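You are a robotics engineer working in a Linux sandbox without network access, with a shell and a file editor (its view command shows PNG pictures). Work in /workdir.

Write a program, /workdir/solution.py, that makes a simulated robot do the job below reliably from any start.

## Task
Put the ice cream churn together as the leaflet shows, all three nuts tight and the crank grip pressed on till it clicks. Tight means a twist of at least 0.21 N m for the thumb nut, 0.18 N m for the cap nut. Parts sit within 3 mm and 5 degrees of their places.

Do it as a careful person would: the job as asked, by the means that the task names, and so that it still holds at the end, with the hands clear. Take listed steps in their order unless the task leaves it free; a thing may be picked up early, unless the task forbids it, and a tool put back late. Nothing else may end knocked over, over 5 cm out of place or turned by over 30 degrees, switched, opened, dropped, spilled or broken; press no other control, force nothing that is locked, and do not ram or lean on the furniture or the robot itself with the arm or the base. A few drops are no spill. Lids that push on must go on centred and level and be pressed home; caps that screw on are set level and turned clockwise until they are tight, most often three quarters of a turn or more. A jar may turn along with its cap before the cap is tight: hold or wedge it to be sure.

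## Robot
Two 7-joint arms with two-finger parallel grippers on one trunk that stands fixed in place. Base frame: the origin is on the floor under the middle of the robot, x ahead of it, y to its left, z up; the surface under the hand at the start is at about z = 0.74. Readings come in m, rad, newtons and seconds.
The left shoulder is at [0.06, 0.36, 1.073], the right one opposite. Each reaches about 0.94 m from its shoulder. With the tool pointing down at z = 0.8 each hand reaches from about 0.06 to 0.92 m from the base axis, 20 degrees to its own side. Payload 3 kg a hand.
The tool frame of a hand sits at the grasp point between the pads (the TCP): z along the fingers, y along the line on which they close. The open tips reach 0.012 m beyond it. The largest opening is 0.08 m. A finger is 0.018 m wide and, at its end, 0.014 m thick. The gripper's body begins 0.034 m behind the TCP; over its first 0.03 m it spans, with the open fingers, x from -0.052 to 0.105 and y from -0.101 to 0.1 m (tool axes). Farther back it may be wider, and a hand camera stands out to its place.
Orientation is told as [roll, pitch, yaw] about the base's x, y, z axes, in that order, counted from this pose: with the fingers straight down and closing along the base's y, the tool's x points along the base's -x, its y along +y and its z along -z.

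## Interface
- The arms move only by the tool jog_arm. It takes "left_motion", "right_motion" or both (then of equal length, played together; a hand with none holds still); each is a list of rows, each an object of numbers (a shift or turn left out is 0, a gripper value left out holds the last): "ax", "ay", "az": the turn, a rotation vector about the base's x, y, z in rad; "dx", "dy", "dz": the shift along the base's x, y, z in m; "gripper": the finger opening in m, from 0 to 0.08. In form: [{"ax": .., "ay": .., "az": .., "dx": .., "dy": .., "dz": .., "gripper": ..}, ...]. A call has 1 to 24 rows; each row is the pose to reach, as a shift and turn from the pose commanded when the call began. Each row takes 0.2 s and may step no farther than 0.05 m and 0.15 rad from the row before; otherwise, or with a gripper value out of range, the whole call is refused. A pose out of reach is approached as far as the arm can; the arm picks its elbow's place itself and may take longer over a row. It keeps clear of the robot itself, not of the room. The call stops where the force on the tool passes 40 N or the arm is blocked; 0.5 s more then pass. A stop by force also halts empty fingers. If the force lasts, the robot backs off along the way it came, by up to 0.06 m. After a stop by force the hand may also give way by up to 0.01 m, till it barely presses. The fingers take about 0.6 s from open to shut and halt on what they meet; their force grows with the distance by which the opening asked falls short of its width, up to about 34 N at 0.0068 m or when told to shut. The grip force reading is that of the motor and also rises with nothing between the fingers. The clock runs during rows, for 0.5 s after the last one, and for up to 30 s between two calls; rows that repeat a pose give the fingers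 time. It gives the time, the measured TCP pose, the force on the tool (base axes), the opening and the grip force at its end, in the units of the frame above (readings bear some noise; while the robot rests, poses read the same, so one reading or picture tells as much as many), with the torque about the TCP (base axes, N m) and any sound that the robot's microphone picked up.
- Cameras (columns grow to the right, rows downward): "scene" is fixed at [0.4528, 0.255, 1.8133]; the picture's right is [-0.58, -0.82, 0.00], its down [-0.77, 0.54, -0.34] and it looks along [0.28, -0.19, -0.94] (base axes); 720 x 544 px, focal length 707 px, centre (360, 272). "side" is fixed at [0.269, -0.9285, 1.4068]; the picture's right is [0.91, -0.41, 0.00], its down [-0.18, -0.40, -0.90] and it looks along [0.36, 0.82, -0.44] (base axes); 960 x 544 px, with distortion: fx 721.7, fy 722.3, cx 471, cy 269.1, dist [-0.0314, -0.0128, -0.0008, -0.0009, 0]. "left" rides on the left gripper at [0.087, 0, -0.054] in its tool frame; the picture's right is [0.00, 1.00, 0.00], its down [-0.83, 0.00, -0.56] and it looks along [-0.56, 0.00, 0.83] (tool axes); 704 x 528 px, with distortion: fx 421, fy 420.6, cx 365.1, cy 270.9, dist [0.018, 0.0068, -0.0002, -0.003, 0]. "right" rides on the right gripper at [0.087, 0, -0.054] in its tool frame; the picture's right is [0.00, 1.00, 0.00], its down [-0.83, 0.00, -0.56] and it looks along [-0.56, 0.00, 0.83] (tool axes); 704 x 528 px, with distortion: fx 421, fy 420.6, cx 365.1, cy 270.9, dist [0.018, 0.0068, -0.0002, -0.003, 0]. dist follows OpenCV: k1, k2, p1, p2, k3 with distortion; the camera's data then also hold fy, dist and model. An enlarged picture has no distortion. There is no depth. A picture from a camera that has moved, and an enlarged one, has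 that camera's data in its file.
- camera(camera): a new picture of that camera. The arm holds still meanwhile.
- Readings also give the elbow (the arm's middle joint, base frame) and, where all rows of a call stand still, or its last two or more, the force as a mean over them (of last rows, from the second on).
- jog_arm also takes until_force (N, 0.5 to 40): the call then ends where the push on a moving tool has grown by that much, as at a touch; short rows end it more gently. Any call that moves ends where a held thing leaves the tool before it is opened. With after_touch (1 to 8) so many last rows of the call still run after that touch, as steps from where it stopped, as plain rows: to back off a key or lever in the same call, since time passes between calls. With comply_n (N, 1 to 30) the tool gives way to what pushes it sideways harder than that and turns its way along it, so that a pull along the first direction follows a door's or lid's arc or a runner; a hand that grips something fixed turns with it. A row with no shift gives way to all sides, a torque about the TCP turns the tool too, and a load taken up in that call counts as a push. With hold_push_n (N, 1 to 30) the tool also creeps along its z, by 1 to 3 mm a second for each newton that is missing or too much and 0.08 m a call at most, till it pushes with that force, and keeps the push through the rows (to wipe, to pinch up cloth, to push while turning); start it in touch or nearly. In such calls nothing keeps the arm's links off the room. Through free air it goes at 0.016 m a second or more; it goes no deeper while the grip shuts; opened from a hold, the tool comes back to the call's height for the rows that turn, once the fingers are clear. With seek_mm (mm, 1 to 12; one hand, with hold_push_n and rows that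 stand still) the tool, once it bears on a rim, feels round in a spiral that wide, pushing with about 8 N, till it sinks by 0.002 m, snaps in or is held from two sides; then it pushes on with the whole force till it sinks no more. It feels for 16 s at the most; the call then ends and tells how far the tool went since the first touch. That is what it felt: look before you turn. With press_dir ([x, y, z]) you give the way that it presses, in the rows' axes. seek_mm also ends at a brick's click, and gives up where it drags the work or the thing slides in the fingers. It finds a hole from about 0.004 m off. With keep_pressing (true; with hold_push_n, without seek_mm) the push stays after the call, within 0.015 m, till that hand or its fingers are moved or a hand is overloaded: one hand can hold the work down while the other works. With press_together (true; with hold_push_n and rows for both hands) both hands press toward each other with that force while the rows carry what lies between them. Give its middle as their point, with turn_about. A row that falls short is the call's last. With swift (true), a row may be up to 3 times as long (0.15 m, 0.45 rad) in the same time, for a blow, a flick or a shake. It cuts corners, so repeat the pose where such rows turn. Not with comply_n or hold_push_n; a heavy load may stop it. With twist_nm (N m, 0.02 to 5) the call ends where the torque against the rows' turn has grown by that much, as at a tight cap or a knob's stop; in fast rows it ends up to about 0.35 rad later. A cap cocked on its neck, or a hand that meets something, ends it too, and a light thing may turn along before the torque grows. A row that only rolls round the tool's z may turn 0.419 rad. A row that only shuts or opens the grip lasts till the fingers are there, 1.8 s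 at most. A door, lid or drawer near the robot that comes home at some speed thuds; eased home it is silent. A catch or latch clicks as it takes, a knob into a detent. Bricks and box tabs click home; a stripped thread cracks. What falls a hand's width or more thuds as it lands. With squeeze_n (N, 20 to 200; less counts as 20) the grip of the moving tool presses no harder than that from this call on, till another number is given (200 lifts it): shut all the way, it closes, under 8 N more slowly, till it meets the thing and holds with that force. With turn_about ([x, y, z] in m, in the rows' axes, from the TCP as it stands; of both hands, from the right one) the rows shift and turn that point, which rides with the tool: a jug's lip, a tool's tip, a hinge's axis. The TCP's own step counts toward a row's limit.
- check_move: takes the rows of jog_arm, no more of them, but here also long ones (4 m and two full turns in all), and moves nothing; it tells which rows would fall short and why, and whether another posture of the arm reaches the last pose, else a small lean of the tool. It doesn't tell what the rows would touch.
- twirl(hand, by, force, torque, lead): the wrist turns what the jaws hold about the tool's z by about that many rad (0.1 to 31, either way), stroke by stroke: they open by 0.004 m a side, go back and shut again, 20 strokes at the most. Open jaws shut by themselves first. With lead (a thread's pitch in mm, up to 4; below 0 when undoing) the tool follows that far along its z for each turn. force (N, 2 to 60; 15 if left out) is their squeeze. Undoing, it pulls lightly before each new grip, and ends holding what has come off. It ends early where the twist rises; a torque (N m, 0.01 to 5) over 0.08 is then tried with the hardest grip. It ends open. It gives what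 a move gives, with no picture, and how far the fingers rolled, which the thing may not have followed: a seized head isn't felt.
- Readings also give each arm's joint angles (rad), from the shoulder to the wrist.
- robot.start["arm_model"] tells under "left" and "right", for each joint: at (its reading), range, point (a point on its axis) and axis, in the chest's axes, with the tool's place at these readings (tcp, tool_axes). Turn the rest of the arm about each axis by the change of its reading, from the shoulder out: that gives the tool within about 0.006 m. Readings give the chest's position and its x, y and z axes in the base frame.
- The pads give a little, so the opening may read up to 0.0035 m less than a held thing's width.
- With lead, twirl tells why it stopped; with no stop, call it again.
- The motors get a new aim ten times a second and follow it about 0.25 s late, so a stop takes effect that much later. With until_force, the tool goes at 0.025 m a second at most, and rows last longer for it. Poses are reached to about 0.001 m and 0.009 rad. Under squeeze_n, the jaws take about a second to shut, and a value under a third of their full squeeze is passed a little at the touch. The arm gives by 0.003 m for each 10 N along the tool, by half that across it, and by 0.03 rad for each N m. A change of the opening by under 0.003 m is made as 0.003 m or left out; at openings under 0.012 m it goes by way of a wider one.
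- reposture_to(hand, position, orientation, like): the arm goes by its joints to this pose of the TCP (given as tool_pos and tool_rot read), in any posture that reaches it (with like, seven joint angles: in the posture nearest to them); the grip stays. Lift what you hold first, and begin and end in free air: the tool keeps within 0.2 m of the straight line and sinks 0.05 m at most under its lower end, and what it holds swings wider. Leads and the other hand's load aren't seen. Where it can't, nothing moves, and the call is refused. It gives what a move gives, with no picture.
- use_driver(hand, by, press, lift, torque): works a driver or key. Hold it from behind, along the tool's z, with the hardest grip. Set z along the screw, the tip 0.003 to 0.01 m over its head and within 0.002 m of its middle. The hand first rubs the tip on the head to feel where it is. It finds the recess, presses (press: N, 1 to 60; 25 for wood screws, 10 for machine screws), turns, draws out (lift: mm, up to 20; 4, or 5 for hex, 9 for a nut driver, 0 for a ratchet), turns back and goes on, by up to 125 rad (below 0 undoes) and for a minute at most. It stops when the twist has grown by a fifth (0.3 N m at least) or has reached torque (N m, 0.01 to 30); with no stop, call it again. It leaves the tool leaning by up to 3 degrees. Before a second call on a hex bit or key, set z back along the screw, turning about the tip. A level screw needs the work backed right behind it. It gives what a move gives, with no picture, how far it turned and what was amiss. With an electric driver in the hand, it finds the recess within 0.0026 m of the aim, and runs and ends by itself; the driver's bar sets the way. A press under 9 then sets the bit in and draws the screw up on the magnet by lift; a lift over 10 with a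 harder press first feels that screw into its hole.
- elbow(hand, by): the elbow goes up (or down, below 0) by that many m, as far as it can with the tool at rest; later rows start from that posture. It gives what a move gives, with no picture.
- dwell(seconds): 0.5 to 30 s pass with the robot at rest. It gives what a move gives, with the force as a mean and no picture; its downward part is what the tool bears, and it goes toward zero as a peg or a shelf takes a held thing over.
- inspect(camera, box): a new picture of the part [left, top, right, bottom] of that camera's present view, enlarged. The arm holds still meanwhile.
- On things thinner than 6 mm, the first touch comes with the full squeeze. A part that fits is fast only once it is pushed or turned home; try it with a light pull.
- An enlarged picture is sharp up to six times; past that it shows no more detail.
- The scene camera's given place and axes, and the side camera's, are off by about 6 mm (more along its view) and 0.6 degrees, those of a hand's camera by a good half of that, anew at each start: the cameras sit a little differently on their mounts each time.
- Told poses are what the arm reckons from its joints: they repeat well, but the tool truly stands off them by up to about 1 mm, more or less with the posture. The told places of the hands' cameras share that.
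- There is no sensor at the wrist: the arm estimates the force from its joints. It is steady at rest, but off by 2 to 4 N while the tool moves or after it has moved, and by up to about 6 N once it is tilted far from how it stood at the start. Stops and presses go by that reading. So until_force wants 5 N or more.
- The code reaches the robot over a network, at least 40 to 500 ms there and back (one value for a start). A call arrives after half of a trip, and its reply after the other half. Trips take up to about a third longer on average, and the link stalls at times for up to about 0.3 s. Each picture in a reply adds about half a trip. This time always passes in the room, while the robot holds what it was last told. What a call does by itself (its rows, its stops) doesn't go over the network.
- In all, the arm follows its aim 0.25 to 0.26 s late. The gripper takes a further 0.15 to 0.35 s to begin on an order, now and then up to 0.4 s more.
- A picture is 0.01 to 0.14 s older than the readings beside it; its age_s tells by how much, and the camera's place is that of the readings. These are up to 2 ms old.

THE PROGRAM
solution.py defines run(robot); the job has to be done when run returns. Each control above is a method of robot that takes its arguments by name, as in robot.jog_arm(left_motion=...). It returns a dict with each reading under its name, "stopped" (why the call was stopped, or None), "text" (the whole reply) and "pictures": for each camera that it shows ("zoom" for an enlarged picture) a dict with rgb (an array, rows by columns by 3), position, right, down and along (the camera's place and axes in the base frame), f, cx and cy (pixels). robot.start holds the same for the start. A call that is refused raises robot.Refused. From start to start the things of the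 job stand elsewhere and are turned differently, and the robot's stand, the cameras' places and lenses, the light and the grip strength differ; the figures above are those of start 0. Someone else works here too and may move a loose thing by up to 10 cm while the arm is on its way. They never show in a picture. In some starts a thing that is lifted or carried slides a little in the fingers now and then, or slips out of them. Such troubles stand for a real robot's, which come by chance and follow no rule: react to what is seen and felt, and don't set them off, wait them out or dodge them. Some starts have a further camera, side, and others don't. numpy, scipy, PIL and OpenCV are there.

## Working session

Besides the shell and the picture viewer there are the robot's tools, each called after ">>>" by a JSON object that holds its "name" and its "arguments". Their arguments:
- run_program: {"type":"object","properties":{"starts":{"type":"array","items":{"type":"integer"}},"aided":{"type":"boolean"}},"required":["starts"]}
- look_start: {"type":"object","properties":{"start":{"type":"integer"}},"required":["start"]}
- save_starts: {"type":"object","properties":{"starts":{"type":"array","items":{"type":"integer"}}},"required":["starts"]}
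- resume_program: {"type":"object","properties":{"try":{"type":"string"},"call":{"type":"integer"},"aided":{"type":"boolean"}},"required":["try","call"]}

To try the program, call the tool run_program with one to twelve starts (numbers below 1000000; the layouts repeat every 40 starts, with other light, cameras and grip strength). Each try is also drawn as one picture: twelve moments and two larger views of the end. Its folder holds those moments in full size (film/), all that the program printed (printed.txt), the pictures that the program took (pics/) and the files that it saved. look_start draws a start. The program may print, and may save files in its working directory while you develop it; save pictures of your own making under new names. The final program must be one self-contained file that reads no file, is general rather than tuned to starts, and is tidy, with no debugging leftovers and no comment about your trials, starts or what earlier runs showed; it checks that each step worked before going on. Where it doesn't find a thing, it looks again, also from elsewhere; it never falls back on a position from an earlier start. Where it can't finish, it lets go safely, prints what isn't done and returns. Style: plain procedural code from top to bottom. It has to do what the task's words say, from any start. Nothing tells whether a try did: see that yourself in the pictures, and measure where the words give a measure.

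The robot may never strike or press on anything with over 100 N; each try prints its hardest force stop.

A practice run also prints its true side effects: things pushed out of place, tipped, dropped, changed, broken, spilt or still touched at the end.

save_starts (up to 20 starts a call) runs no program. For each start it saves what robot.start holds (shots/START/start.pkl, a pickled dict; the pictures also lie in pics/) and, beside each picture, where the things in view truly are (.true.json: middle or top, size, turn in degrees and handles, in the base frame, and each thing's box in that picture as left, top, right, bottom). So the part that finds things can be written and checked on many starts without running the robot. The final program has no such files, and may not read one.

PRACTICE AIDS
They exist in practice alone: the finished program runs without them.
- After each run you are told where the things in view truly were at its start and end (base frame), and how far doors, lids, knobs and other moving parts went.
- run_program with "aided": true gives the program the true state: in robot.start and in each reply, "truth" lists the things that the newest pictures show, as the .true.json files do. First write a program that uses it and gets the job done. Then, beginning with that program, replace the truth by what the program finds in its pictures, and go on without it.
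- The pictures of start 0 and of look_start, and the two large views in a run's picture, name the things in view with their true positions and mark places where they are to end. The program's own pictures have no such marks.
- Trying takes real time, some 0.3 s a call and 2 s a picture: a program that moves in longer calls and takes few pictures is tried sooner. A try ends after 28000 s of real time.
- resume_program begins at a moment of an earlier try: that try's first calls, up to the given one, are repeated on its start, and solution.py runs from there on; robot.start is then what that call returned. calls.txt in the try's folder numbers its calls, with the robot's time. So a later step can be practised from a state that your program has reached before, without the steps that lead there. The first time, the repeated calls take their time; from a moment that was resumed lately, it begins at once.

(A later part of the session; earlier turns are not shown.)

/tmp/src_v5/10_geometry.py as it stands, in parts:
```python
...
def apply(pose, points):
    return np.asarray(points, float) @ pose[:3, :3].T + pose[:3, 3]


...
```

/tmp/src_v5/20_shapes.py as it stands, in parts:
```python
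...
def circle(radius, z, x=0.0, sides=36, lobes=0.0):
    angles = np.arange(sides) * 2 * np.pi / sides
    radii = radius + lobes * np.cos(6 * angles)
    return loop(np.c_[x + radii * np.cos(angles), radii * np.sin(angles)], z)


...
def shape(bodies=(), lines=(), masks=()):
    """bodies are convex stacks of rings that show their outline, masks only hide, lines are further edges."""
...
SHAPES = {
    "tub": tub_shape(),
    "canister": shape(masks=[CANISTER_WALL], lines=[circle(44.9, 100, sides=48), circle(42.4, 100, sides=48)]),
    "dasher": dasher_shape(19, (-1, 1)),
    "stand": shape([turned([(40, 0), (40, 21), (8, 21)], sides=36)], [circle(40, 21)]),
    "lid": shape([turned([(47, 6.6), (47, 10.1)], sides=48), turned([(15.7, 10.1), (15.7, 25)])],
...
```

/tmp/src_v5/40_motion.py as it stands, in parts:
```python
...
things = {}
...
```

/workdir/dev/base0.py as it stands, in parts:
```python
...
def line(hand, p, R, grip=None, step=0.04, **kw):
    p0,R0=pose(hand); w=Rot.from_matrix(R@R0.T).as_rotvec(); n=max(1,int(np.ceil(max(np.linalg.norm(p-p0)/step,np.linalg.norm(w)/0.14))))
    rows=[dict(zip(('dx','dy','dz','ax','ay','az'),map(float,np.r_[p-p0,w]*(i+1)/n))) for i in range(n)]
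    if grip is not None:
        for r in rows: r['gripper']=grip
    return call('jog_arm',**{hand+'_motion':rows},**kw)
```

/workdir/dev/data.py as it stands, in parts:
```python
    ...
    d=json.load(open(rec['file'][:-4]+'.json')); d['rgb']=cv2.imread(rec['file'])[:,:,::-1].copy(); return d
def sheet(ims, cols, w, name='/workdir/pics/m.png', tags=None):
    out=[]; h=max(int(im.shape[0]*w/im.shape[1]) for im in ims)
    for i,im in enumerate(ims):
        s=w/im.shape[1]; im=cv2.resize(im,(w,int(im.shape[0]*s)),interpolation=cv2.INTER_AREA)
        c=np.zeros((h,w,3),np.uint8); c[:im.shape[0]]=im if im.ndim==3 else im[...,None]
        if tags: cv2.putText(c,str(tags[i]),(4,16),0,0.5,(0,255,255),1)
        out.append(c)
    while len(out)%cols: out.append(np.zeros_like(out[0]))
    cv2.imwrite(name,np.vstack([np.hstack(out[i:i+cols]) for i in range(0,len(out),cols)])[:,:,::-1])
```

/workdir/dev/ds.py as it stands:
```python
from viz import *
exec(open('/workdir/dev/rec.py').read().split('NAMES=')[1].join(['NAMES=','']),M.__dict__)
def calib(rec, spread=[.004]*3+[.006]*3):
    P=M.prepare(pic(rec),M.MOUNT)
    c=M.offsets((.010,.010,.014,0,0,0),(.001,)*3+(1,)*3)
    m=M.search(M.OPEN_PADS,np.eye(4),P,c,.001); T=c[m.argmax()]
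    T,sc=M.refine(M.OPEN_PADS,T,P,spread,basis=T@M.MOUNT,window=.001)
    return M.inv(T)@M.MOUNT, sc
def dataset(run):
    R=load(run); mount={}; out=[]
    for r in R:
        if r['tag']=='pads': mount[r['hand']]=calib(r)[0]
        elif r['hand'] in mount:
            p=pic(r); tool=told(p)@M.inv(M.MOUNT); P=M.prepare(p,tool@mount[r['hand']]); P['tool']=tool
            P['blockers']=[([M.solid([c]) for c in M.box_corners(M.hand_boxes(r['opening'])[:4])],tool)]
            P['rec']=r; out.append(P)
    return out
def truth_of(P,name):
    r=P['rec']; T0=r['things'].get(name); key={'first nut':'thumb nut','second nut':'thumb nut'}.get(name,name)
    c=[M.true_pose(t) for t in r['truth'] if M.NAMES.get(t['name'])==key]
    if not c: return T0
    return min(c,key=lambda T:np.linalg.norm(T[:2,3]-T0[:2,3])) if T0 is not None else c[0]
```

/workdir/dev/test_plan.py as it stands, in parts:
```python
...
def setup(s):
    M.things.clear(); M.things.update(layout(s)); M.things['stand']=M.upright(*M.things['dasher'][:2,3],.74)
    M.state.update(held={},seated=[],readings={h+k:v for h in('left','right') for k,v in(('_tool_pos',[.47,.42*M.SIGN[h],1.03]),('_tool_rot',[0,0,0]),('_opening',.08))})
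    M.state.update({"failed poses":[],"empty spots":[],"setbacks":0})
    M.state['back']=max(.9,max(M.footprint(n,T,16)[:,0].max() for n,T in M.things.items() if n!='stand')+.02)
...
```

```bash
cd /workdir; cat src/80_steps.py src/90_run.py
```

```text
# ---------------------------------------------------------------- the steps of the leaflet

ANY_TURN = np.radians(np.arange(0, 360, 15))
EITHER_WAY = (0, np.pi)
FORK_START = (0.56, -0.1, 1.03)
CRANK_AT_FORK = FORK_HEADING + np.pi + 0.03
FORK_GAP = 0.034
SQUARE_PLAY = 0.13


def seats_at(x, height, turns):
    return [upright(x, 0, height, turn) for turn in turns]


def on_axis(height):
    """Where the dasher's shaft passes this height above the table."""
    return apply(things["dasher"], (0, 0, TABLE + height - things["dasher"][2, 3]))


def centred(pose, point):
    return shifted(pose, *(point[:2] - pose[:2, 3]))


def assume_home(name, point, height):
    things[name] = upright(*point[:2], TABLE + height, yaw_of(things[name]))


def confirm(name, height=HOVER):
    """Looks whether a part that has been let go sits where it is taken to be, and counts it to the churn if so."""
    rise("left", height)
    pose, score = locate(name, things[name], look_at("left", name), 0.005, 0.55 if "nut" in name else 0.1)
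    note("confirm", name, score, pose, off=pose[:3, 3] - things[name][:3, 3])  #D
    if score < 0.3 or norm(pose[:3, 3] - things[name][:3, 3]) > 0.0055:
        raise RuntimeError("the %s does not sit in its place" % name)
    things[name] = pose
    state["seated"].append(name)


def find_parts():
    if not survey(list(LOOKS)):
        raise RuntimeError("not to be seen: " + ", ".join(name for name in LOOKS if name not in things))
    state["back"] = max([state["back"]] + [footprint(name, things[name], 16)[:, 0].max() + 0.02 for name in LOOKS])


def seat_canister():
    seats = seats_at(0, 0.014, ANY_TURN)
    if fetch("canister", seats):
        slide_on(hold_over("canister", seats, 0.105), 0.014)
        release("left")
    assume_home("canister", things["tub"][:3, 3], 0.014)
    confirm("canister")


def seat_dasher():
    seats = seats_at(0, 0.018, EITHER_WAY)
    if fetch("dasher", seats):
        slide_on(centred(hold_over("dasher", seats, 0.115), things["canister"][:3, 3]), 0.012, PROBES[:7])
        release("left")
        rise("left")
        assume_home("dasher", things["canister"][:3, 3], 0.018)
    if not measure_shaft("left", 0.09):
        raise RuntimeError("the dasher does not stand in the canister")
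    state["seated"].append("dasher")


def seat_lid():
    seats = seats_at(0, 0.1075, ANY_TURN)
    if state["setbacks"] and "left" not in state["held"]:
        measure_shaft("left", 0.09)
    if fetch("lid", seats):
        place = centred(hold_over("lid", seats, 0.08), things["canister"][:3, 3])
        slide_on(centred(shifted(place, dz=0.028), on_axis(0.16)), 0.0145)
        target = place @ inv(state["held"]["left"][1])
        settle("left", shifted(target, dz=0.012))
        lower("left", shifted(target, dz=-0.004), 0.0012, 12)
        release("left")
    for name, height in (("lid", 0.1075), ("dasher", 0.018)):
        assume_home(name, things["canister"][:3, 3], height)
    home = touch_top("lid", 0.025, 0.02)
    lowest = min(press(force) for force in (15, 22, 29, 30))
    rise("left", 0.025)
    grip("left", 0.05)
    if lowest > home + 0.0015:
        raise RuntimeError("the lid does not go home")
    confirm("lid")


def seat_bridge():
    seats = seats_at(0, 0.136, EITHER_WAY)
    if fetch("bridge", seats):
        turns = [upright(0, 0, 0, turn) for turn in (0.012, -0.012)]
        slide_on(hold_over("bridge", seats, 0.052), 0.026, PROBES[:7] + turns)
        release("left")
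    assume_home("bridge", things["tub"][:3, 3], 0.136)
    confirm("bridge")


def wind_wrist(goal, extra):
    """Turns the open jaws round a nut, by whole faces and this much more, until the wrist stands near the goal."""
    turns = np.arange(-5, 6) * np.pi / 3
    turn = turns[abs(wrist_turn("left", tool("left")) + turns - goal).argmin()]
    move("left", tool("left") @ frame(turn=(0, 0, -turn - extra)))


def twist(aim):
    """Turns the nut between the jaws on in small steps, up to this twist; gives what it bore, read as it is let go."""
    wind_wrist(1.0, 0.08)
    jog("left", [{"az": -0.04}, {"az": -0.08}, {"az": -0.08}])
    free, opening = reading("left", "wrist_torque")[2], reading("left", "opening")
    jog("left", [{"gripper": 0.0}], squeeze_n=200)
    for _ in range(30):
        jog("left", [{"az": -0.04}] * 2)
        if reading("left", "wrist_torque")[2] - free > aim:
            break
    borne = reading("left", "wrist_torque")[2]
    grip("left", opening)
    note("twist", free, borne, reading("left", "wrist_torque")[2], steps=_ + 1)  #D
    return min(borne - free, borne - reading("left", "wrist_torque")[2] + 0.03)


def straddle(name):
    """Sets the open jaws round a nut that sits on its thread."""
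    target = hand_pose(*apply(things[name], (0, 0, 0.017)), wrap(yaw_of(things[name]), np.pi / 3))
    travel("left", shifted(target, dz=0.04), 0.044)
    lower("left", target)


def run_down(name, height):
    """Runs the nut between the jaws down its thread, until it comes to bear at this height."""
    state["held"].pop("left", None)
    for _ in range(6):
        stopped = send("twirl", hand="left", by=25, force=15, torque=0.3, lead=1)["stopped"]
        note("twirl", name, tool("left")[:3, 3], stopped)  #D
        if reading("left", "opening") < 0.02:
            raise RuntimeError("the %s is not between the jaws" % name)
        things[name] = upright(*tool("left")[:2, 3], TABLE + height, yaw_and_lean(tool("left"))[0])
        move("left", shifted(tool("left"), dz=TABLE + height + 0.017 - tool("left")[2, 3]), until_force=9)
        if stopped:
            return
    raise RuntimeError("the %s does not run home" % name)


def screw_down(name, height):
    """Tightens the nut between the jaws, and feels on its top that it has come down to this height."""
    for aim in (0.33, 0.38, 0.43, 0.48, 0.48):
        run_down(name, height)
        if twist(aim) > 0.27:
            break
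    else:
        raise RuntimeError("the %s does not come tight" % name)
    home = touch_top(name, SHAPES[name]["cloud"][:, 2].max(), 0)
    note("top", name, tool("left")[2, 3] - home)  #D
    if tool("left")[2, 3] > home + 0.003:
        raise RuntimeError("the %s is stuck above its seat" % name)
    rise("left", 0.02)
    grip("left", 0.044)


def seat_thumb_nut(name, x):
    seats = seats_at(x, 0.148, ANY_TURN)
    if fetch(name, seats):
        place = hold_over(name, seats, 0.034)
        stud = things["tub"] @ upright(x, 0, 0)
        picture = seen_past(look("left", apply(stud, STUD["cloud"])), "tub")
        pose, score = fit(STUD, stud, picture, (0.003, 0.003, 0, 0, 0, 0), 0.0005)
        note("stud", name, score, pose[:3, 3], off=pose[:3, 3] - stud[:3, 3])  #D
        slide_on(centred(shifted(place, dz=0.006), (pose if score > 0.4 else stud)[:3, 3]), 0.008)
    else:
        straddle(name)
    screw_down(name, 0.148)
    confirm(name, 0.02)


def swing(hand, centre, angle):
    """Takes a hand round the upright axis through this point."""
    angles = np.linspace(0, angle, int(abs(angle) / 0.04) + 2)[1:]
    follow(hand, [turned_about(centre, part) @ tool(hand) for part in angles])


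def measure_crank():
    """Measures which way the crank points; it may droop until the cap nut is tight."""
    droop = 0.2 * ("cap nut" not in state["seated"])
    spread = (0.001, 0.001, 0.001, 0.15 * droop, 0.5 * droop, 0.1)
    picture = seen_past(look_at("left", "crank"), "crank", "dasher")
    pose, score = fit(SHAPES["crank"], things["crank"], picture, (0.001, 0.001, 0, 0, droop, 0.25), spread=spread)
    if score < 0.5:
        picture = seen_past(look("left"), "crank", "dasher", "grip")
        guesses = [upright(*on_axis(0.1495), turn) for turn in np.radians(np.arange(0, 360, 24))]
        fits = [fit(SHAPES["crank"], guess, picture, (0.002, 0.002, 0, 0, droop, 0.25), spread=spread) for guess in guesses]
        pose, score = best_fit(fits + [(pose, score + 0.05)])
    note("crank", "crank", score, pose)  #D
    if score < 0.4:
        raise RuntimeError("the crank is not to be seen on the shaft")
    set_crank(pose)


def set_crank(pose):
    things["crank"] = pose
    if state["clicked"]:
        things["grip"] = pose @ upright(PIN_X, 0, 0.0105)


def look_over_crank():
    travel("left", hand_pose(*apply(things["crank"], (PIN_X, 0, 0.1)), FORK_HEADING), 0.044)
    measure_crank()


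def turn_crank(yaw, tolerance):
    """Turns the crank by its pin, or by the grip on that, until it points this way."""
    height = 0.0475 if state["clicked"] else 0.03
    for _ in range(6):
        look_over_crank()
        angle = wrap(yaw - yaw_of(things["crank"]))
        note("turn", np.degrees(angle))  #D
        if abs(angle) < tolerance:
            return
        angle = np.clip(angle, -1.2, 1.2)
        target = hand_pose(*apply(things["crank"], (PIN_X, 0, height)), wrap(yaw_of(things["crank"]) + angle / 2, np.pi) - angle / 2)
        travel("left", shifted(target, dz=0.04))
        if lower("left", target) > 0.003:
            raise RuntimeError("the fingers met something on their way to the crank")
        grip("left", 0)
        swing("left", things["crank"][:3, 3], angle)
        grip("left", 0.044)
        rise("left")
        set_crank(upright(*things["crank"][:3, 3], yaw_of(things["crank"]) + angle))
    raise RuntimeError("the crank does not stay as it is turned")


def seat_crank():
    seats = seats_at(0, 0.1495, [-np.pi / 2])
    if fetch("crank", seats):
        place = hold_over("crank", seats, 0.042)
        measure_shaft("left", 0.025)
        place = centred(place, on_axis(0.16)) @ upright(0, 0, 0, wrap(yaw_of(things["dasher"]) - yaw_of(place), np.pi / 2))
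        slide_on(place, 0.0095, [upright(0, 0, 0, turn) for turn in (0, 0.12, -0.12, 0.24, -0.24)] + PROBES[1:7])
        crank = tool("left") @ state["held"]["left"][1]
        rise("left", 0.001)
        swing("left", crank[:3, 3], wrap(CRANK_AT_FORK - yaw_of(crank)))
        release("left")
        rise("left")
    measure_crank()
    if not on_seat("crank", seats[0]) or things["crank"][2, 3] > TABLE + 0.154:
        raise RuntimeError("the crank does not sit on the square of the shaft")
    state["seated"].append("crank")


def straight(hand, target, step=0.04, **options):
    """Moves the tool along a line, turning it the shortest way."""
    start = tool(hand)
    shift, turn = target[:3, 3] - start[:3, 3], turn_of(target @ inv(start))
    count = int(max(norm(shift) / step, norm(turn) / 0.12)) + 1
    shares = (np.arange(count) + 1) / count
    return follow(hand, [shifted(frame(start[:3, 3], turn * share) @ frame(turn=turn_of(start)), *shift * share)
                         for share in shares], **options)


def fork_crank():
    """Sets the fingers of the right hand on either side of the crank, so that it cannot turn along with the nut."""
    park("right")
    travel("right", hand_pose(0.54, -0.26, 1.03), 0.048)
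    send("reposture_to", hand="right", position=FORK_START, orientation=[0, -np.pi / 2 - 0.03, FORK_HEADING],
         like=[1.45, 1.15, -0.9, 1.55, -2.3, 0.65, -2.9])
    state["forked"] = True
    churn = centred(things["tub"], on_axis(0.16))
    straight("right", fork_pose(churn, 0.15))
    straight("right", fork_pose(churn, 0.11), 0.02)
    for _ in range(3):
        straight("right", fork_pose(churn, 0.06), 0.003, until_force=8)
    if norm(tool("right")[:3, 3] - fork_pose(churn, 0.06)[:3, 3]) > 0.004:
        raise RuntimeError("the right hand cannot get at the crank")
    grip("right", FORK_GAP)


def unfork():
    if state["forked"]:
        grip("right", 0.048)
        if tool("right")[2, 3] < 0.95:
            straight("right", backed(tool("right"), 0.09), 0.015)
        straight("right", shifted(tool("right"), *(FORK_START - tool("right")[:3, 3])))
        send("reposture_to", hand="right", position=[0.54, -0.3, 1.03], orientation=[0, 0, 0], like=[0.1, 0, 0, 2.2, 0, 0.9, 0.1])
        state["forked"] = False


def centre_crank():
    """Sets the crank to the middle of its play on the square, to whose end the cap nut has dragged the dasher.

    Eased, the nut drags the dasher to the other end. Pressed into its socket, the dasher then stays while
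    the fingertips spin the nut home by its dome.
    """
    grip("right", 0)
    wind_wrist(-0.8, 0.06)
    grip("left", 0)
    jog("left", [{"az": 0.125 * (index + 1)} for index in range(22)])
    swing("right", things["cap nut"][:3, 3], SQUARE_PLAY)
    grip("left", 0.044)
    touch_top("cap nut", 0.0205, 0.016)
    press(20)
    jog("left", [{"az": -0.14 * (index + 1)} for index in range(22)], hold_push_n=20)
    rise("left", 0.035)
    grip("right", FORK_GAP)


def seat_cap_nut():
    seats = seats_at(0, 0.161, ANY_TURN)
    if "left" not in state["held"]:
        turn_crank(CRANK_AT_FORK, 0.14)
    if fetch("cap nut", seats):
        place = hold_over("cap nut", seats, 0.03)
        measure_shaft("left", 0.025)
        slide_on(centred(shifted(place, dz=0.006), on_axis(0.17)), 0.004)
    else:
        straddle("cap nut")
    fork_crank()
    run_down("cap nut", 0.161)
    centre_crank()
    straddle("cap nut")
    screw_down("cap nut", 0.161)
    unfork()
    things["crank"] = upright(*things["cap nut"][:2, 3], TABLE + 0.1495, CRANK_AT_FORK)
    confirm("cap nut", 0.02)


def press_grip():
    if "left" not in state["held"]:
        turn_crank(yaw_of(things["tub"]) - np.pi / 2, 0.6)
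    pin = inv(things["tub"]) @ things["crank"] @ upright(PIN_X, 0, 0)
    seats = [upright(*pin[:2, 3], 0.16, turn) for turn in ANY_TURN]
    if fetch("grip", seats):
        place = hold_over("grip", seats, 0.046)
        measure_crank()
        state["heard"] = ""
        slide_on(centred(shifted(place, dz=0.002), apply(things["crank"], (PIN_X, 0, 0.03))), 0.0245)
        release("left")
    assume_home("grip", things["grip"][:3, 3], 0.16)
    touch_top("grip", 0.046, 0)
    for force in (14, 21, 27, 30):
        if "snap" not in state["heard"]:
            press(force)
    state["clicked"] = "snap" in state["heard"]
    rise("left", 0.025)
    grip("left", 0.044)


def seat_grip():
    if not state["clicked"]:
        press_grip()
    if not state["clicked"]:
        raise RuntimeError("the grip does not click home")
    look_over_crank()
    confirm("grip", 0.001)


def square_crank():
    """Sets the crank square to the bridge, toward the robot."""
    measure_churn()
    turn_crank(yaw_of(things["tub"]) - np.pi / 2, 0.025)


STEPS = [
    ("find the parts", None, find_parts),
    ("place the tub", None, place_tub),
    ("seat the canister", "canister", seat_canister),
    ("seat the dasher", "dasher", seat_dasher),
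    ("press on the lid", "lid", seat_lid),
    ("lay on the bridge", "bridge", seat_bridge),
    ("tighten the first thumb nut", "first nut", lambda: seat_thumb_nut("first nut", STUD_X)),
    ("tighten the second thumb nut", "second nut", lambda: seat_thumb_nut("second nut", -STUD_X)),
    ("put on the crank", "crank", seat_crank),
    ("tighten the cap nut", "cap nut", seat_cap_nut),
    ("press on the grip", "grip", seat_grip),
    ("set the crank square", None, square_crank),
]
MOST_SETBACKS = 6


def recover(name):
    """Frees the hands after a setback. The part in work stays in the left hand for one more try, or is searched anew."""
    unfork()
    state["failed poses"] += [state["aim"]] if state["aim"] is not None else []
    state.update({"aim": None, "empty spots": []})
    for hand in SIGN:
        unlock_elbow(hand)
        if hand not in state["held"]:
            if tool(hand)[2, 3] < 0.99:
                grip(hand, max(reading(hand, "opening"), 0.044))
                rise(hand)
        elif hand == "right" or state["held"][hand][0] != name or state["setbacks"] % 2 == 0:
            put_down(hand, state["spot"])
    if name and "left" not in state["held"]:
        things.pop(name, None)
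        measure_churn()


def run(robot):
    state.update({"robot": robot, "readings": robot.start, "mount": {hand: MOUNT for hand in SIGN}, "back": 0.9,
                  "held": {}, "seated": [], "forked": False, "clicked": False, "heard": "",
                  "setbacks": 0, "aim": None, "failed poses": [], "empty spots": []})
    steps = list(STEPS)
    while steps and state["setbacks"] < MOST_SETBACKS:
        title, name, step = steps[0]
        note("== " + title)  #D
        try:
            if state["setbacks"]:
                recover(name)
            step()
            steps.pop(0)
            state.update({"setbacks": 0, "failed poses": [], "empty spots": []})
        except Exception as setback:
            print("Setback while trying to %s: %s" % (title, setback))
            on_setback(setback)  #D
            state["setbacks"] += 1
    for _ in range(2):
        try:
            if steps:
                recover(None)
            park("left")
            park("right")
            break
        except Exception as setback:
            print("Setback while clearing the hands: %s" % setback)
    print("Not done: " + "; ".join(title for title, _, _ in steps) if steps else "The churn is put together.")
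```

```bash
cd /workdir; cat dev/test_plan.py dev/test_mc.py dev/ov.py dev/rec.py dev/mk; ls dev; ls shots | tr '\n' ' '
```

```text
import sys,time,json,glob; sys.path.insert(0,'/workdir/dev')
from ds import *
M.note=lambda *a,**k:None
def layout(s):
    T={}
    for f in glob.glob(f'/workdir/shots/{s}/pics/*.true.json'):
        for t in json.load(open(f))['things']: T[(t['name'],tuple(t['centre']))]=t
    return M.true_things(list(T.values()))
def setup(s):
    M.things.clear(); M.things.update(layout(s)); M.things['stand']=M.upright(*M.things['dasher'][:2,3],.74)
    M.state.update(held={},seated=[],readings={h+k:v for h in('left','right') for k,v in(('_tool_pos',[.47,.42*M.SIGN[h],1.03]),('_tool_rot',[0,0,0]),('_opening',.08))})
    M.state.update({"failed poses":[],"empty spots":[],"setbacks":0})
    M.state['back']=max(.9,max(M.footprint(n,T,16)[:,0].max() for n,T in M.things.items() if n!='stand')+.02)
ANY=np.radians(np.arange(0,360,15)); U=M.upright
def show(p,name):
    c,T,g,w,pl=p; yaw,lean=M.yaw_and_lean(T)
    return '%.1f(l%.2f x%d)'%(c,np.linalg.norm(lean),g[0,3]*1000 if name in('bridge','crank') else 0)
SEATS=(('canister',[U(0,0,.014,a) for a in ANY]),('dasher',[U(0,0,.018,a) for a in (0,np.pi)]),('lid',[U(0,0,.1075,a) for a in ANY]),('bridge',[U(0,0,.136,a) for a in (0,np.pi)]),
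        ('first nut',[U(.096,0,.148,a) for a in ANY]),('second nut',[U(-.096,0,.148,a) for a in ANY]),('crank',[U(0,0,.1495,-np.pi/2)]),('cap nut',[U(0,0,.161,a) for a in ANY]),('grip',[U(0,-.0547,.16,a) for a in ANY]))
def do(name,seats):
    pl=[M.things['tub']@a for a in seats]; p=M.plan('left',name,pl,True); txt=name[:6]+' '
    for k in range(6):
        if p is not None: break
        try:
            h,n,spot=M.plan_handover(name,pl); q=M.plan(h,n,[spot],False) if not (n=='canister' and M.toppled(spot)) else None; txt+=h[0].upper()+(n[:4] if n!=name else '')+(show(q,n) if q else 'ROLL' if n=='canister' and M.toppled(spot) else 'NOPLAN')+'>%d,%d r%d '%(*spot[:2,3]*1000,np.degrees(M.roll_of(spot)))
            roll=min(np.radians([0]+M.ROLLS.get(n,[])),key=lambda r:abs(M.wrap(r-M.roll_of(spot))))
            rest=U(0,0,0,M.yaw_of(spot))@M.resting(n,roll); M.things[n]=M.shifted(rest,*(M.middle_of(n,spot)-M.middle_of(n,rest))[:2]); p=M.plan('left',name,pl,True)
        except RuntimeError as e: txt+='FAIL '; break
    txt+=(show(p,name) if p else 'NONE'); M.things[name]=p[4] if p else pl[0]; M.state['seated'].append(name)
    return txt
def tub():
    t0=time.time(); tub=M.things['tub']
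    new=M.plan_tub(tub); d=(new-tub)[:2,3]*1000; txt='tub %d,%d %.0fs '%(*d.round(),time.time()-t0)
    if d.any():
        p=M.plan('left','tub',[new],False); txt+=show(p,'tub') if p else 'NONE'
    M.things['tub']=new
    return txt
if __name__=='__main__':
  for s in map(int,sys.argv[1:]):
    setup(s); t0=time.time(); out=[tub()]
    for name,seats in SEATS: out.append(do(name,seats))
    print(s,'%.0fs'%(time.time()-t0),' | '.join(out).replace('(l0.00 x0)','').replace(' x0','').replace(' r0',''),flush=True)
"""dev/test_mc.py part count seed: planner on a part toppled at random"""
from test_plan import *
name=sys.argv[1]; rng=np.random.default_rng(int(sys.argv[3])); okn=0
for k in range(int(sys.argv[2])):
    s=int(rng.integers(24)); setup(s); M.state['setbacks']=1
    for n,seats in SEATS:
        if n==name: break
        M.things[n]=M.things['tub']@seats[0]; M.state['seated'].append(n)
    home=M.things[name][:2,3] if name in('canister','dasher') or rng.random()<.55 else np.array([.68,-.1])
    ground=M.cKDTree(M.obstacles(name)[:,:2])
    while True:
        roll=np.radians(rng.choice(M.ROLLS[name] if 'nut' not in name or name=='cap nut' else [180,180,180,90]))
        T=U(*(home+rng.normal(0,.045 if name in('canister','dasher') else .035,2)),0,rng.uniform(0,6.28))@M.resting(name,roll)
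        pts=M.apply(T,M.SHAPES[name]['cloud'])[:,:2]
        if ground.query(pts)[0].min()>.003 and pts[:,0].mean()>.55: break
    M.things[name]=T; t0=time.time(); txt=do(name,seats); okn+='NONE' not in txt
    print(s,'%d,%d y%d r%d'%(*M.middle_of(name,T)[:2]*1000,np.degrees(M.yaw_of(T)),np.degrees(roll)),'%.0fs'%(time.time()-t0),txt.replace(' x0',''),flush=True)
print(name,okn,'of',k+1)
"""dev/ov.py run cols width call...: overlays of the noted poses on the pictures of these calls"""
import sys; sys.path.insert(0,'/workdir/dev')
from ds import *
def picture(r):
    p=pic(r); tool=told(p)@M.inv(M.MOUNT); P=M.prepare(p,tool@r['mount']); P['tool']=tool; P['rec']=r
    P['blockers']=[([M.solid([c]) for c in M.box_corners(M.hand_boxes(r['opening'])[:4])],tool)]
    M.things.clear(); M.things.update(r['things'])
    for h,(n,G) in r['held'].items():
        if h==r['hand']: M.things[n]=tool@G
    return P
def records(run):
    run=glob.glob('/workdir/runs/'+run+'*')[0] if not run.startswith('/') else run
    return {r['call']:r for r in load(run)}
if __name__=='__main__':
    ims=[];tags=[]
    for a in sys.argv[3:]:
        if 'start' in a: R=records(a); run=a; continue
        r=R[int(a)]; P=picture(r); items=[]; tag=run[4:]+':'+a
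        for n,k in r.get('notes',[]):
            T=[v for v in n if isinstance(v,np.ndarray) and v.shape==(4,4)]
            if T and n[0] in ('held','track','close','confirm','crank','shaft','stud'):
                items.append((M.SHAFT if n[0]=='shaft' else M.STUD if n[0]=='stud' else M.SHAPES[n[1]],T[0])); tag+=' %s %s %.2f'%n[:3]; name=n[1]
        if items: P=M.seen_past(P,name,*(['tub'] if 'stud' in tag else []))
        ims.append(draw(P,items)); tags.append(tag)
    sheet(ims,int(sys.argv[1]),int(sys.argv[2]),tags=tags)

# ---- dev recorder
import pickle as _pk, traceback as _tb
LOG=[]
_send=send
def send(control, **a):
    r=_send(control, **a)
    if r.get('pictures') and control in ('inspect','camera'):
        h=a['camera']; rd=state['readings']
        LOG.append(dict(tag=state.get('tag'),hand=h,truth=r.get('truth'),opening=rd.get(h+'_opening'),mount=state.get('mount',{}).get(h),
                        things={k:v.copy() for k,v in things.items()},held=dict(state.get('held',{})),time=rd['time'],call=state.get('calls',0)+1))
    state['calls']=state.get('calls',0)+1
    if r.get('stopped') and 'as much as was asked' not in r['stopped']: print('  [stop]',state['calls'],r['stopped'])
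    for l in r['text'].split('\n'):
        if 'out of reach' in l or 'heard' in l: print('  [text]',state['calls'],l[:160])
    return r
NAMES={'churn tub':'tub','churn canister':'canister','dasher':'dasher','canister lid':'lid','churn bridge':'bridge','churn crank':'crank','thumb nut':'thumb nut','cap nut':'cap nut','crank grip':'grip','dasher stand':'stand'}
def true_pose(t):
    T=upright(t['centre'][0],t['centre'][1],t['foot_top_z'][0],np.radians(t['yaw']))
    if NAMES[t['name']] in ('thumb nut','cap nut'): return T@upright(0,0,0,np.radians(30))
    return T@frame((-.026,0,0)) if NAMES[t['name']]=='crank' else T
def true_things(truth):
    out={}
    for t in truth:
        n=NAMES.get(t['name'])
        if n=='thumb nut': n='second nut' if 'first nut' in out else 'first nut'
        if n: out[n]=true_pose(t)
    return out
def _f(v):
    if isinstance(v,np.ndarray) and v.shape==(4,4): return '[%.1f %.1f %.1f y%.1f t%.1f]'%(*v[:3,3]*1000,np.degrees(yaw_of(v)),np.degrees(np.arccos(min(1,abs(v[2,2])))))
    if isinstance(v,np.ndarray): return '('+' '.join('%.1f'%(x*1000) for x in v)+')'
    if isinstance(v,(float,np.floating)): return '%.4f'%v if abs(v)<.1 else '%.2f'%v
    return str(v)
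def note(*a,**k):
    tr=''
    T=[v for v in a if isinstance(v,np.ndarray) and v.shape==(4,4)]
    if T and LOG and LOG[-1]['truth']:
        key={'first nut':'thumb nut','second nut':'thumb nut'}.get(a[1],a[1])
        c=[true_pose(t) for t in LOG[-1]['truth'] if NAMES.get(t['name'])==key]
        if c:
            c=min(c,key=lambda P:norm(P[:3,3]-T[0][:3,3])); per=np.radians(LOOKS[a[1]][2]) if a[1] in LOOKS else 0
            tr=' ERR'+_f(T[0][:3,3]-c[:3,3])+(' %.1f'%np.degrees(wrap(yaw_of(T[0])-yaw_of(c),per)) if per else '')
    if LOG: LOG[-1].setdefault('notes',[]).append((a,k))
    print('%d t%.0f'%(state.get('calls',0),state['readings']['time']),*map(_f,a),*['%s=%s'%(n,_f(v)) for n,v in k.items()],tr,flush=True)
def dump():
    _pk.dump(LOG,open("log.pkl","wb")); print(" "*1200); print("END",len(state["seated"]),"seated"); print(" "*1200)
def on_setback(e):
    if not isinstance(e,RuntimeError): _tb.print_exc(file=__import__('sys').stdout)
    if 'slipped' in str(e):
        print('  EVENT',str(e),'left',_f(tool('left')),'right',_f(tool('right')),'tub',_f(things['tub']))
        state['show truth']=str(e).split(' slipped')[0][4:]
_send2=send
def send(control, **a):
    r=_send2(control, **a)
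    n=state.get('show truth')
    if n and r.get('truth') and control=='inspect':
        key={'first nut':'thumb nut','second nut':'thumb nut'}.get(n,n)
        for t in r['truth']:
            if NAMES.get(t['name'])==key: print('  EVENT truth',n,t['centre'],'yaw',t['yaw'],'tilt',t['tilt'],t['foot_top_z']); state['show truth']=None
    return r
_run=run
def run(robot):
    try: _run(robot)
    finally: dump()
#!/bin/bash
# dev/mk [extra.py]: builds solution.py with the logging; dev/mk final: without
cd /workdir
if [ "$1" = final ]; then cat src/*.py | grep -v '#D$' > solution.py
else cat src/*.py dev/rec.py "$@" > solution.py; fi
python3 -c "compile(open('/workdir/solution.py').read(),'s','exec')" && wc -l solution.py
base0.py
data.py
drop.py
ds.py
ed.py
exp_48.py
exp_55.py
exp_can.py
exp_play.py
fast.py
forced.py
forced2.py
k2.py
kin.py
mk
mont.py
moves.py
ov.py
pr
rec.py
resumed.py
straight.py
sv.pkl
t_churn.py
t_dash.py
t_ends.py
t_lean.py
t_lying.py
test_close.py
test_find.py
test_mc.py
test_plan.py
test_topple.py
tune.py
verbose.py
viz.py
0 1 10 11 12 13 14 15 16 17 18 19 2 20 21 22 23 3 4 5 6 7 8 9 
```

```bash
cd /workdir; cat dev/moves.py; cat dev/ds.py; cat dev/t_dash.py; ls runs | tr '\n' ' '
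```

```text
import pickle,glob,sys,numpy as np
for run in sorted(glob.glob('/workdir/runs/0[2-5]*')):
    if run.split('/')[-1][:3] not in ('022','023','024','027','044','050','051','052'): continue
    try: L=pickle.load(open(run+'/log.pkl','rb'))
    except Exception: continue
    txt=open(run+'/printed.txt').read().split('\n')
    picks={}
    for l in txt:
        w=l.split()
        if len(w)>4 and w[2]=='pick' and '0.0000 [' not in l: picks.setdefault(w[3] if w[3] not in('first','second','cap') else {'first':'thumb nut','second':'thumb nut','cap':'cap nut'}[w[3]],[]).append(int(w[0]))
    first={}; done=set()
    for r in L:
        for t in r.get('truth') or []:
            n={'churn tub':'tub','churn canister':'canister','canister lid':'lid','churn bridge':'bridge','churn crank':'crank','crank grip':'grip','dasher stand':'stand'}.get(t['name'],t['name'])
            c=np.array(t['centre'])
            if n=='thumb nut':
                continue
            first.setdefault(n,(c,t['yaw']))
            if n not in done and np.linalg.norm(c-first[n][0])>.02 and not any(p<r['call'] for p in picks.get(n,[])):
                done.add(n); print(run[-12:],n,'call',r.get('call'),'t%.0f'%r['time'],first[n][0][:2],'->',c[:2],'d %.0f'%(1000*np.linalg.norm(c-first[n][0])),'yaw',first[n][1],t['yaw'])
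from viz import *
exec(open('/workdir/dev/rec.py').read().split('NAMES=')[1].join(['NAMES=','']),M.__dict__)
def calib(rec, spread=[.004]*3+[.006]*3):
    P=M.prepare(pic(rec),M.MOUNT)
    c=M.offsets((.010,.010,.014,0,0,0),(.001,)*3+(1,)*3)
    m=M.search(M.OPEN_PADS,np.eye(4),P,c,.001); T=c[m.argmax()]
    T,sc=M.refine(M.OPEN_PADS,T,P,spread,basis=T@M.MOUNT,window=.001)
    return M.inv(T)@M.MOUNT, sc
def dataset(run):
    R=load(run); mount={}; out=[]
    for r in R:
        if r['tag']=='pads': mount[r['hand']]=calib(r)[0]
        elif r['hand'] in mount:
            p=pic(r); tool=told(p)@M.inv(M.MOUNT); P=M.prepare(p,tool@mount[r['hand']]); P['tool']=tool
            P['blockers']=[([M.solid([c]) for c in M.box_corners(M.hand_boxes(r['opening'])[:4])],tool)]
            P['rec']=r; out.append(P)
    return out
def truth_of(P,name):
    r=P['rec']; T0=r['things'].get(name); key={'first nut':'thumb nut','second nut':'thumb nut'}.get(name,name)
    c=[M.true_pose(t) for t in r['truth'] if M.NAMES.get(t['name'])==key]
    if not c: return T0
    return min(c,key=lambda T:np.linalg.norm(T[:2,3]-T0[:2,3])) if T0 is not None else c[0]
from test_plan import *
CASES=[(1,(785.5,152.6,-96.3),(655.4,272.3,12.6)),(3,(757.7,169.3,-89.2),(719.3,289.2,-71.5)),(5,(785.4,154.3,-87.5),(746.6,282.6,-83.6)),(7,(731,157.4,-94.9),(695,328.4,-37.7))]
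for s,tub,d in CASES:
    setup(s); M.state['setbacks']=1
    M.things['tub']=U(tub[0]/1e3,tub[1]/1e3,.74,np.radians(tub[2])); M.things['canister']=M.things['tub']@U(0,0,.014); M.state['seated'].append('canister')
    M.things['dasher']=M.frame((d[0]/1e3,d[1]/1e3,.747))@U(0,0,0,np.radians(d[2]))@M.frame(turn=(np.pi/2,0,0))
    ch=M.grasps('dasher',True); cloud=M.obstacles('dasher')
    ways=M.ways_to_take('left','dasher',M.things['dasher'],ch,cloud)
    print(s,'choices',len(ch),'ways',len(ways),'leans',sorted({round(float(np.arccos(-(M.things['dasher']@w[1])[2,2])),2) for w in ways}))
    for label,turns in (('either',(0,np.pi)),('any',ANY)):
        pl=[M.things['tub']@U(0,0,.018,a) for a in turns]
        ok=[c for c in ch if M.best_place('left','dasher',c[1],c[2],pl,True)[0]<np.inf]
        p=M.plan('left','dasher',pl,True)
        print('  ',label,'placeable',len(ok),'plan',p and show(p,'dasher'), p and 'place lean %.2f turn %.0f'%(np.arccos(-(p[4]@p[2])[2,2]),np.degrees(M.yaw_of(M.inv(M.things['tub'])@p[4]))))
    ch=M.grasps('dasher',False)
    for hand in M.SIGN:
        ways=M.ways_to_take(hand,'dasher',M.things['dasher'],ch,cloud)
        print('   ',hand,len(ways),[(round(w[0],1),tuple((w[1][:3,3]*1000).round().astype(int).tolist())) for w in ways[:4]])
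    print('   ',do('dasher',SEATS[1][1]))
002_start0 004_start0 005_start0 006_start0 007_start0 008_start12 009_start12 010_start12 011_start12 012_start12 013_start12 014_start12 015_start12 016_start12 017_start0 017_start1 017_start10 017_start11 017_start2 017_start3 017_start4 017_start5 017_start6 017_start7 017_start8 017_start9 018_start1 018_start2 018_start3 018_start5 018_start7 018_start9 019_start12 019_start5 020_start12 021_start11 021_start12 021_start4 022_start1 022_start11 022_start12 022_start2 022_start4 022_start5 023_start0 023_start10 023_start13 023_start14 023_start15 023_start16 023_start3 023_start5 023_start6 023_start7 023_start8 023_start9 024_start1 024_start11 024_start13 024_start14 024_start16 024_start17 024_start2 024_start20 024_start3 024_start5 024_start6 024_start7 025_start0 025_start10 025_start12 025_start15 025_start18 025_start19 025_start21 025_start22 025_start3 025_start4 025_start8 025_start9 026_start12 026_start13 026_start16 026_start17 026_start2 026_start21 026_start3 026_start7 027_start40 027_start41 027_start42 027_start43 027_start44 027_start45 027_start46 027_start47 027_start48 027_start49 027_start50 027_start51 028_start43 029_start43 030_start43 031_start43 032_start43 033_start43 034_start43 035_start43 036_start43 037_start43 038_start43 039_start48 040_start48 041_start48 042_start48 043_start48 044_start42 044_start52 044_start53 044_start54 044_start55 044_start56 044_start57 044_start58 044_start59 044_start60 044_start61 044_start62 045_start55 046_start55 047_start55 048_start55 049_start55 050_start80 050_start81 050_start82 050_start83 050_start84 050_start85 050_start86 050_start87 050_start88 050_start89 051_start11 051_start80 051_start81 051_start83 051_start85 051_start86 051_start87 051_start89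 052_start100 052_start101 052_start90 052_start91 052_start92 052_start93 052_start94 052_start95 052_start96 052_start97 052_start98 052_start99 
```

```bash
cd /workdir; cut -c1-220 runs/052_start101/printed.txt | grep -v '^ *$' | sed -n 1,200p | grep -n -i 'bridge\|Setback' | head -50
```

```text
4:5 t8 find bridge 0.90 [747.9 -29.8 740.0 y9.8 t0.0] all=0.90  ERR(-1.1 -0.8 -0.0) -0.2
33:47 t102   near bridge 0.93 [749.0 -28.5 740.0 y9.8 t0.0]  ERR(-0.0 0.5 -0.0) -0.2
53:111 t231 == lay on the bridge 
55:114 t236   near bridge 0.92 [749.1 -28.5 740.0 y9.8 t0.0]  ERR(0.1 0.5 -0.0) -0.2
56:117 t241 close bridge 0.76 [749.9 -28.9 740.0 y9.6 t0.0] off=(0.9 -0.4 -0.0) all=0.76  ERR(0.9 0.1 -0.0) -0.4
59:120 t249 pick bridge 0.0000 [749.9 -28.9 740.0 y9.6 t0.0] hand=left cost=0.95 lean=0.0000 x=-0.0500  ERR(0.9 0.1 -0.0) -0.4
60:Setback while trying to lay on the bridge: the fingers did not get hold of the bridge
61:122 t251 == lay on the bridge 
63:129 t262 find bridge 0.62 [785.7 22.4 740.0 y10.5 t0.0] all=0.62  ERR(-1.3 -0.6 -0.0) -0.5
64:132 t268 close bridge 0.86 [786.6 23.9 740.0 y10.4 t0.0] off=(1.0 1.5 -0.0) all=0.86 0.86  ERR(-0.4 0.9 -0.0) -0.6
66:135 t274   near bridge 0.90 [786.1 23.5 740.0 y10.5 t0.0]  ERR(-0.9 0.5 -0.0) -0.5
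67:135 t274 plan move bridge inf None None 
75:150 t311 plan move bridge inf None None 
80:167 t346 plan move bridge inf None None 
87:189 t394 plan move bridge inf None None 
88:Setback while trying to lay on the bridge: neither hand can get at the bridge
89:189 t394 == lay on the bridge 
91:198 t412 find bridge 0.62 [785.6 22.3 740.0 y10.5 t0.0] all=0.62  ERR(-1.4 -0.7 -0.0) -0.5
92:201 t418 close bridge 0.86 [786.5 23.8 740.0 y10.4 t0.0] off=(0.9 1.6 -0.0) all=0.86 0.86  ERR(-0.5 0.8 -0.0) -0.6
94:204 t423   near bridge 0.90 [786.1 23.4 740.0 y10.5 t0.0]  ERR(-0.9 0.4 -0.0) -0.5
95:204 t423 plan move bridge inf None None 
96:Setback while trying to lay on the bridge: neither hand can get at the bridge
97:204 t423 == lay on the bridge 
99:209 t432 find bridge 0.62 [785.9 22.2 740.0 y10.5 t0.0] all=0.62  ERR(-1.1 -0.8 -0.0) -0.5
100:212 t437 close bridge 0.86 [786.3 24.0 740.0 y10.4 t0.0] off=(0.4 1.7 -0.0) all=0.86 0.86  ERR(-0.7 1.0 -0.0) -0.6
102:215 t443   near bridge 0.90 [785.9 23.6 740.0 y10.5 t0.0]  ERR(-1.1 0.6 -0.0) -0.5
103:215 t443 plan move bridge inf None None 
104:Setback while trying to lay on the bridge: neither hand can get at the bridge
105:215 t443 == lay on the bridge 
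107:220 t451 find bridge 0.61 [785.7 22.3 740.0 y10.4 t0.0] all=0.61  ERR(-1.3 -0.7 -0.0) -0.6
108:223 t457 close bridge 0.87 [786.5 24.0 740.0 y10.4 t0.0] off=(0.8 1.7 -0.0) all=0.87 0.87  ERR(-0.5 1.0 -0.0) -0.6
110:226 t462   near bridge 0.88 [786.1 23.6 740.0 y10.4 t0.0]  ERR(-0.9 0.6 -0.0) -0.6
111:226 t462 plan move bridge inf None None 
112:Setback while trying to lay on the bridge: neither hand can get at the bridge
113:226 t462 == lay on the bridge 
115:231 t471 find bridge 0.62 [785.8 22.3 740.0 y10.5 t0.0] all=0.62  ERR(-1.2 -0.7 -0.0) -0.5
116:234 t477 close bridge 0.87 [786.3 23.7 740.0 y10.4 t0.0] off=(0.4 1.4 -0.0) all=0.87 0.87  ERR(-0.7 0.7 -0.0) -0.6
118:237 t482   near bridge 0.89 [786.0 23.3 740.0 y10.4 t0.0]  ERR(-1.0 0.3 -0.0) -0.6
119:237 t482 plan move bridge inf None None 
120:Setback while trying to lay on the bridge: neither hand can get at the bridge
121:Not done: lay on the bridge; tighten the first thumb nut; tighten the second thumb nut; put on the crank; tighten the cap nut; press on the grip; set the crank square
```

```bash
cd /workdir; python3 dev/moves.py 2>&1 | tail -40; cat > /tmp/top.py <<'E'
import sys; sys.path.insert(0,'/workdir/dev')
from test_plan import *
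import cv2
def top(things,extra=None,S=1300):
    im=np.full((int(.95*S),int(.55*S),3),255,np.uint8)
    im=np.full((int(.55*S),int(.95*S),3),255,np.uint8)
    def px(p): return np.c_[(0.6-p[:,1])*S,(1.02-p[:,0])*S].astype(int)
    for n,T in things.items():
        P=M.apply(T,M.SHAPES[n]['cloud'])
        for p,z in zip(px(P),P[:,2]): cv2.circle(im,tuple(p.tolist()),1,(int(min(255,(z-.74)*1800)),0,0),-1)
        cv2.putText(im,n[:6],tuple(px(T[None,:3,3])[0].tolist()),0,.4,(0,0,255),1)
    for x in np.arange(.5,1.01,.1): cv2.line(im,(0,int((1.02-x)*S)),(im.shape[1],int((1.02-x)*S)),(220,220,220),1); cv2.putText(im,'%.1f'%x,(0,int((1.02-x)*S)),0,.4,(0,0,0),1)
    for y in np.arange(-.3,.61,.1): cv2.line(im,(int((.6-y)*S),0),(int((.6-y)*S),im.shape[0]),(220,220,220),1); cv2.putText(im,'%.1f'%y,(int((.6-y)*S),12),0,.4,(0,0,0),1)
    return im
if __name__=='__main__':
    ims=[]
    for s in map(int,sys.argv[1:]):
        setup(s); ims.append(cv2.resize(top(M.things),None,fx=.55,fy=.55,interpolation=cv2.INTER_AREA))
    while len(ims)%2: ims.append(ims[0]*0)
    cv2.imwrite('/workdir/pics/m.png',np.vstack([np.hstack(ims[i:i+2]) for i in range(0,len(ims),2)]))
E
cp /tmp/top.py dev/top.py; python3 dev/top.py 21 20 1 2 3 4
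```

```text
s/023_start7 lid call 55 t114 [0.802 0.481] -> [0.869 0.473] d 67 yaw -76.0 -76.0
s/023_start8 lid call 59 t113 [0.761 0.493] -> [0.79  0.546] d 60 yaw -124.0 -124.0
/024_start11 jar lid call 228 t406 [ 0.676 -0.705] -> [ 0.756 -0.705] d 80 yaw -90.0 -90.0
/024_start13 canister call 25 t62 [0.635 0.35 ] -> [0.666 0.308] d 52 yaw -103.0 -103.0
/024_start20 grip call 222 t402 [ 0.714 -0.15 ] -> [ 0.712 -0.201] d 51 yaw -116.0 -114.0
/027_start41 crank call 243 t821 [ 0.855 -0.095] -> [ 0.778 -0.115] d 80 yaw -100.0 -120.0
/044_start57 canister call 10 t26 [0.62  0.321] -> [0.593 0.396] d 80 yaw -104.0 -101.0
/044_start61 crank call 319 t1298 [ 0.858 -0.126] -> [ 0.818 -0.203] d 87 yaw -128.0 -125.0
/050_start83 canister call 10 t27 [0.615 0.374] -> [0.614 0.308] d 66 yaw -83.0 -86.0
/050_start85 canister call 10 t27 [0.617 0.241] -> [0.648 0.29 ] d 58 yaw -94.0 -95.0
/051_start83 lid call 105 t247 [0.77  0.502] -> [0.725 0.591] d 100 yaw -125.0 -123.0
052_start101 bridge call 126 t258 [ 0.749 -0.029] -> [0.787 0.023] d 64 yaw 10.0 11.0
/052_start90 canister call 16 t35 [0.667 0.329] -> [0.714 0.361] d 57 yaw -60.0 -60.0
/052_start91 crank call 287 t803 [ 0.826 -0.124] -> [ 0.783 -0.154] d 52 yaw -96.0 -107.0
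/052_start94 cap nut call 332 t906 [ 0.763 -0.106] -> [ 0.831 -0.11 ] d 68 yaw -83.0 -87.0
/052_start96 grip call 481 t1473 [ 0.726 -0.145] -> [ 0.727 -0.223] d 79 yaw -88.0 169.0
```

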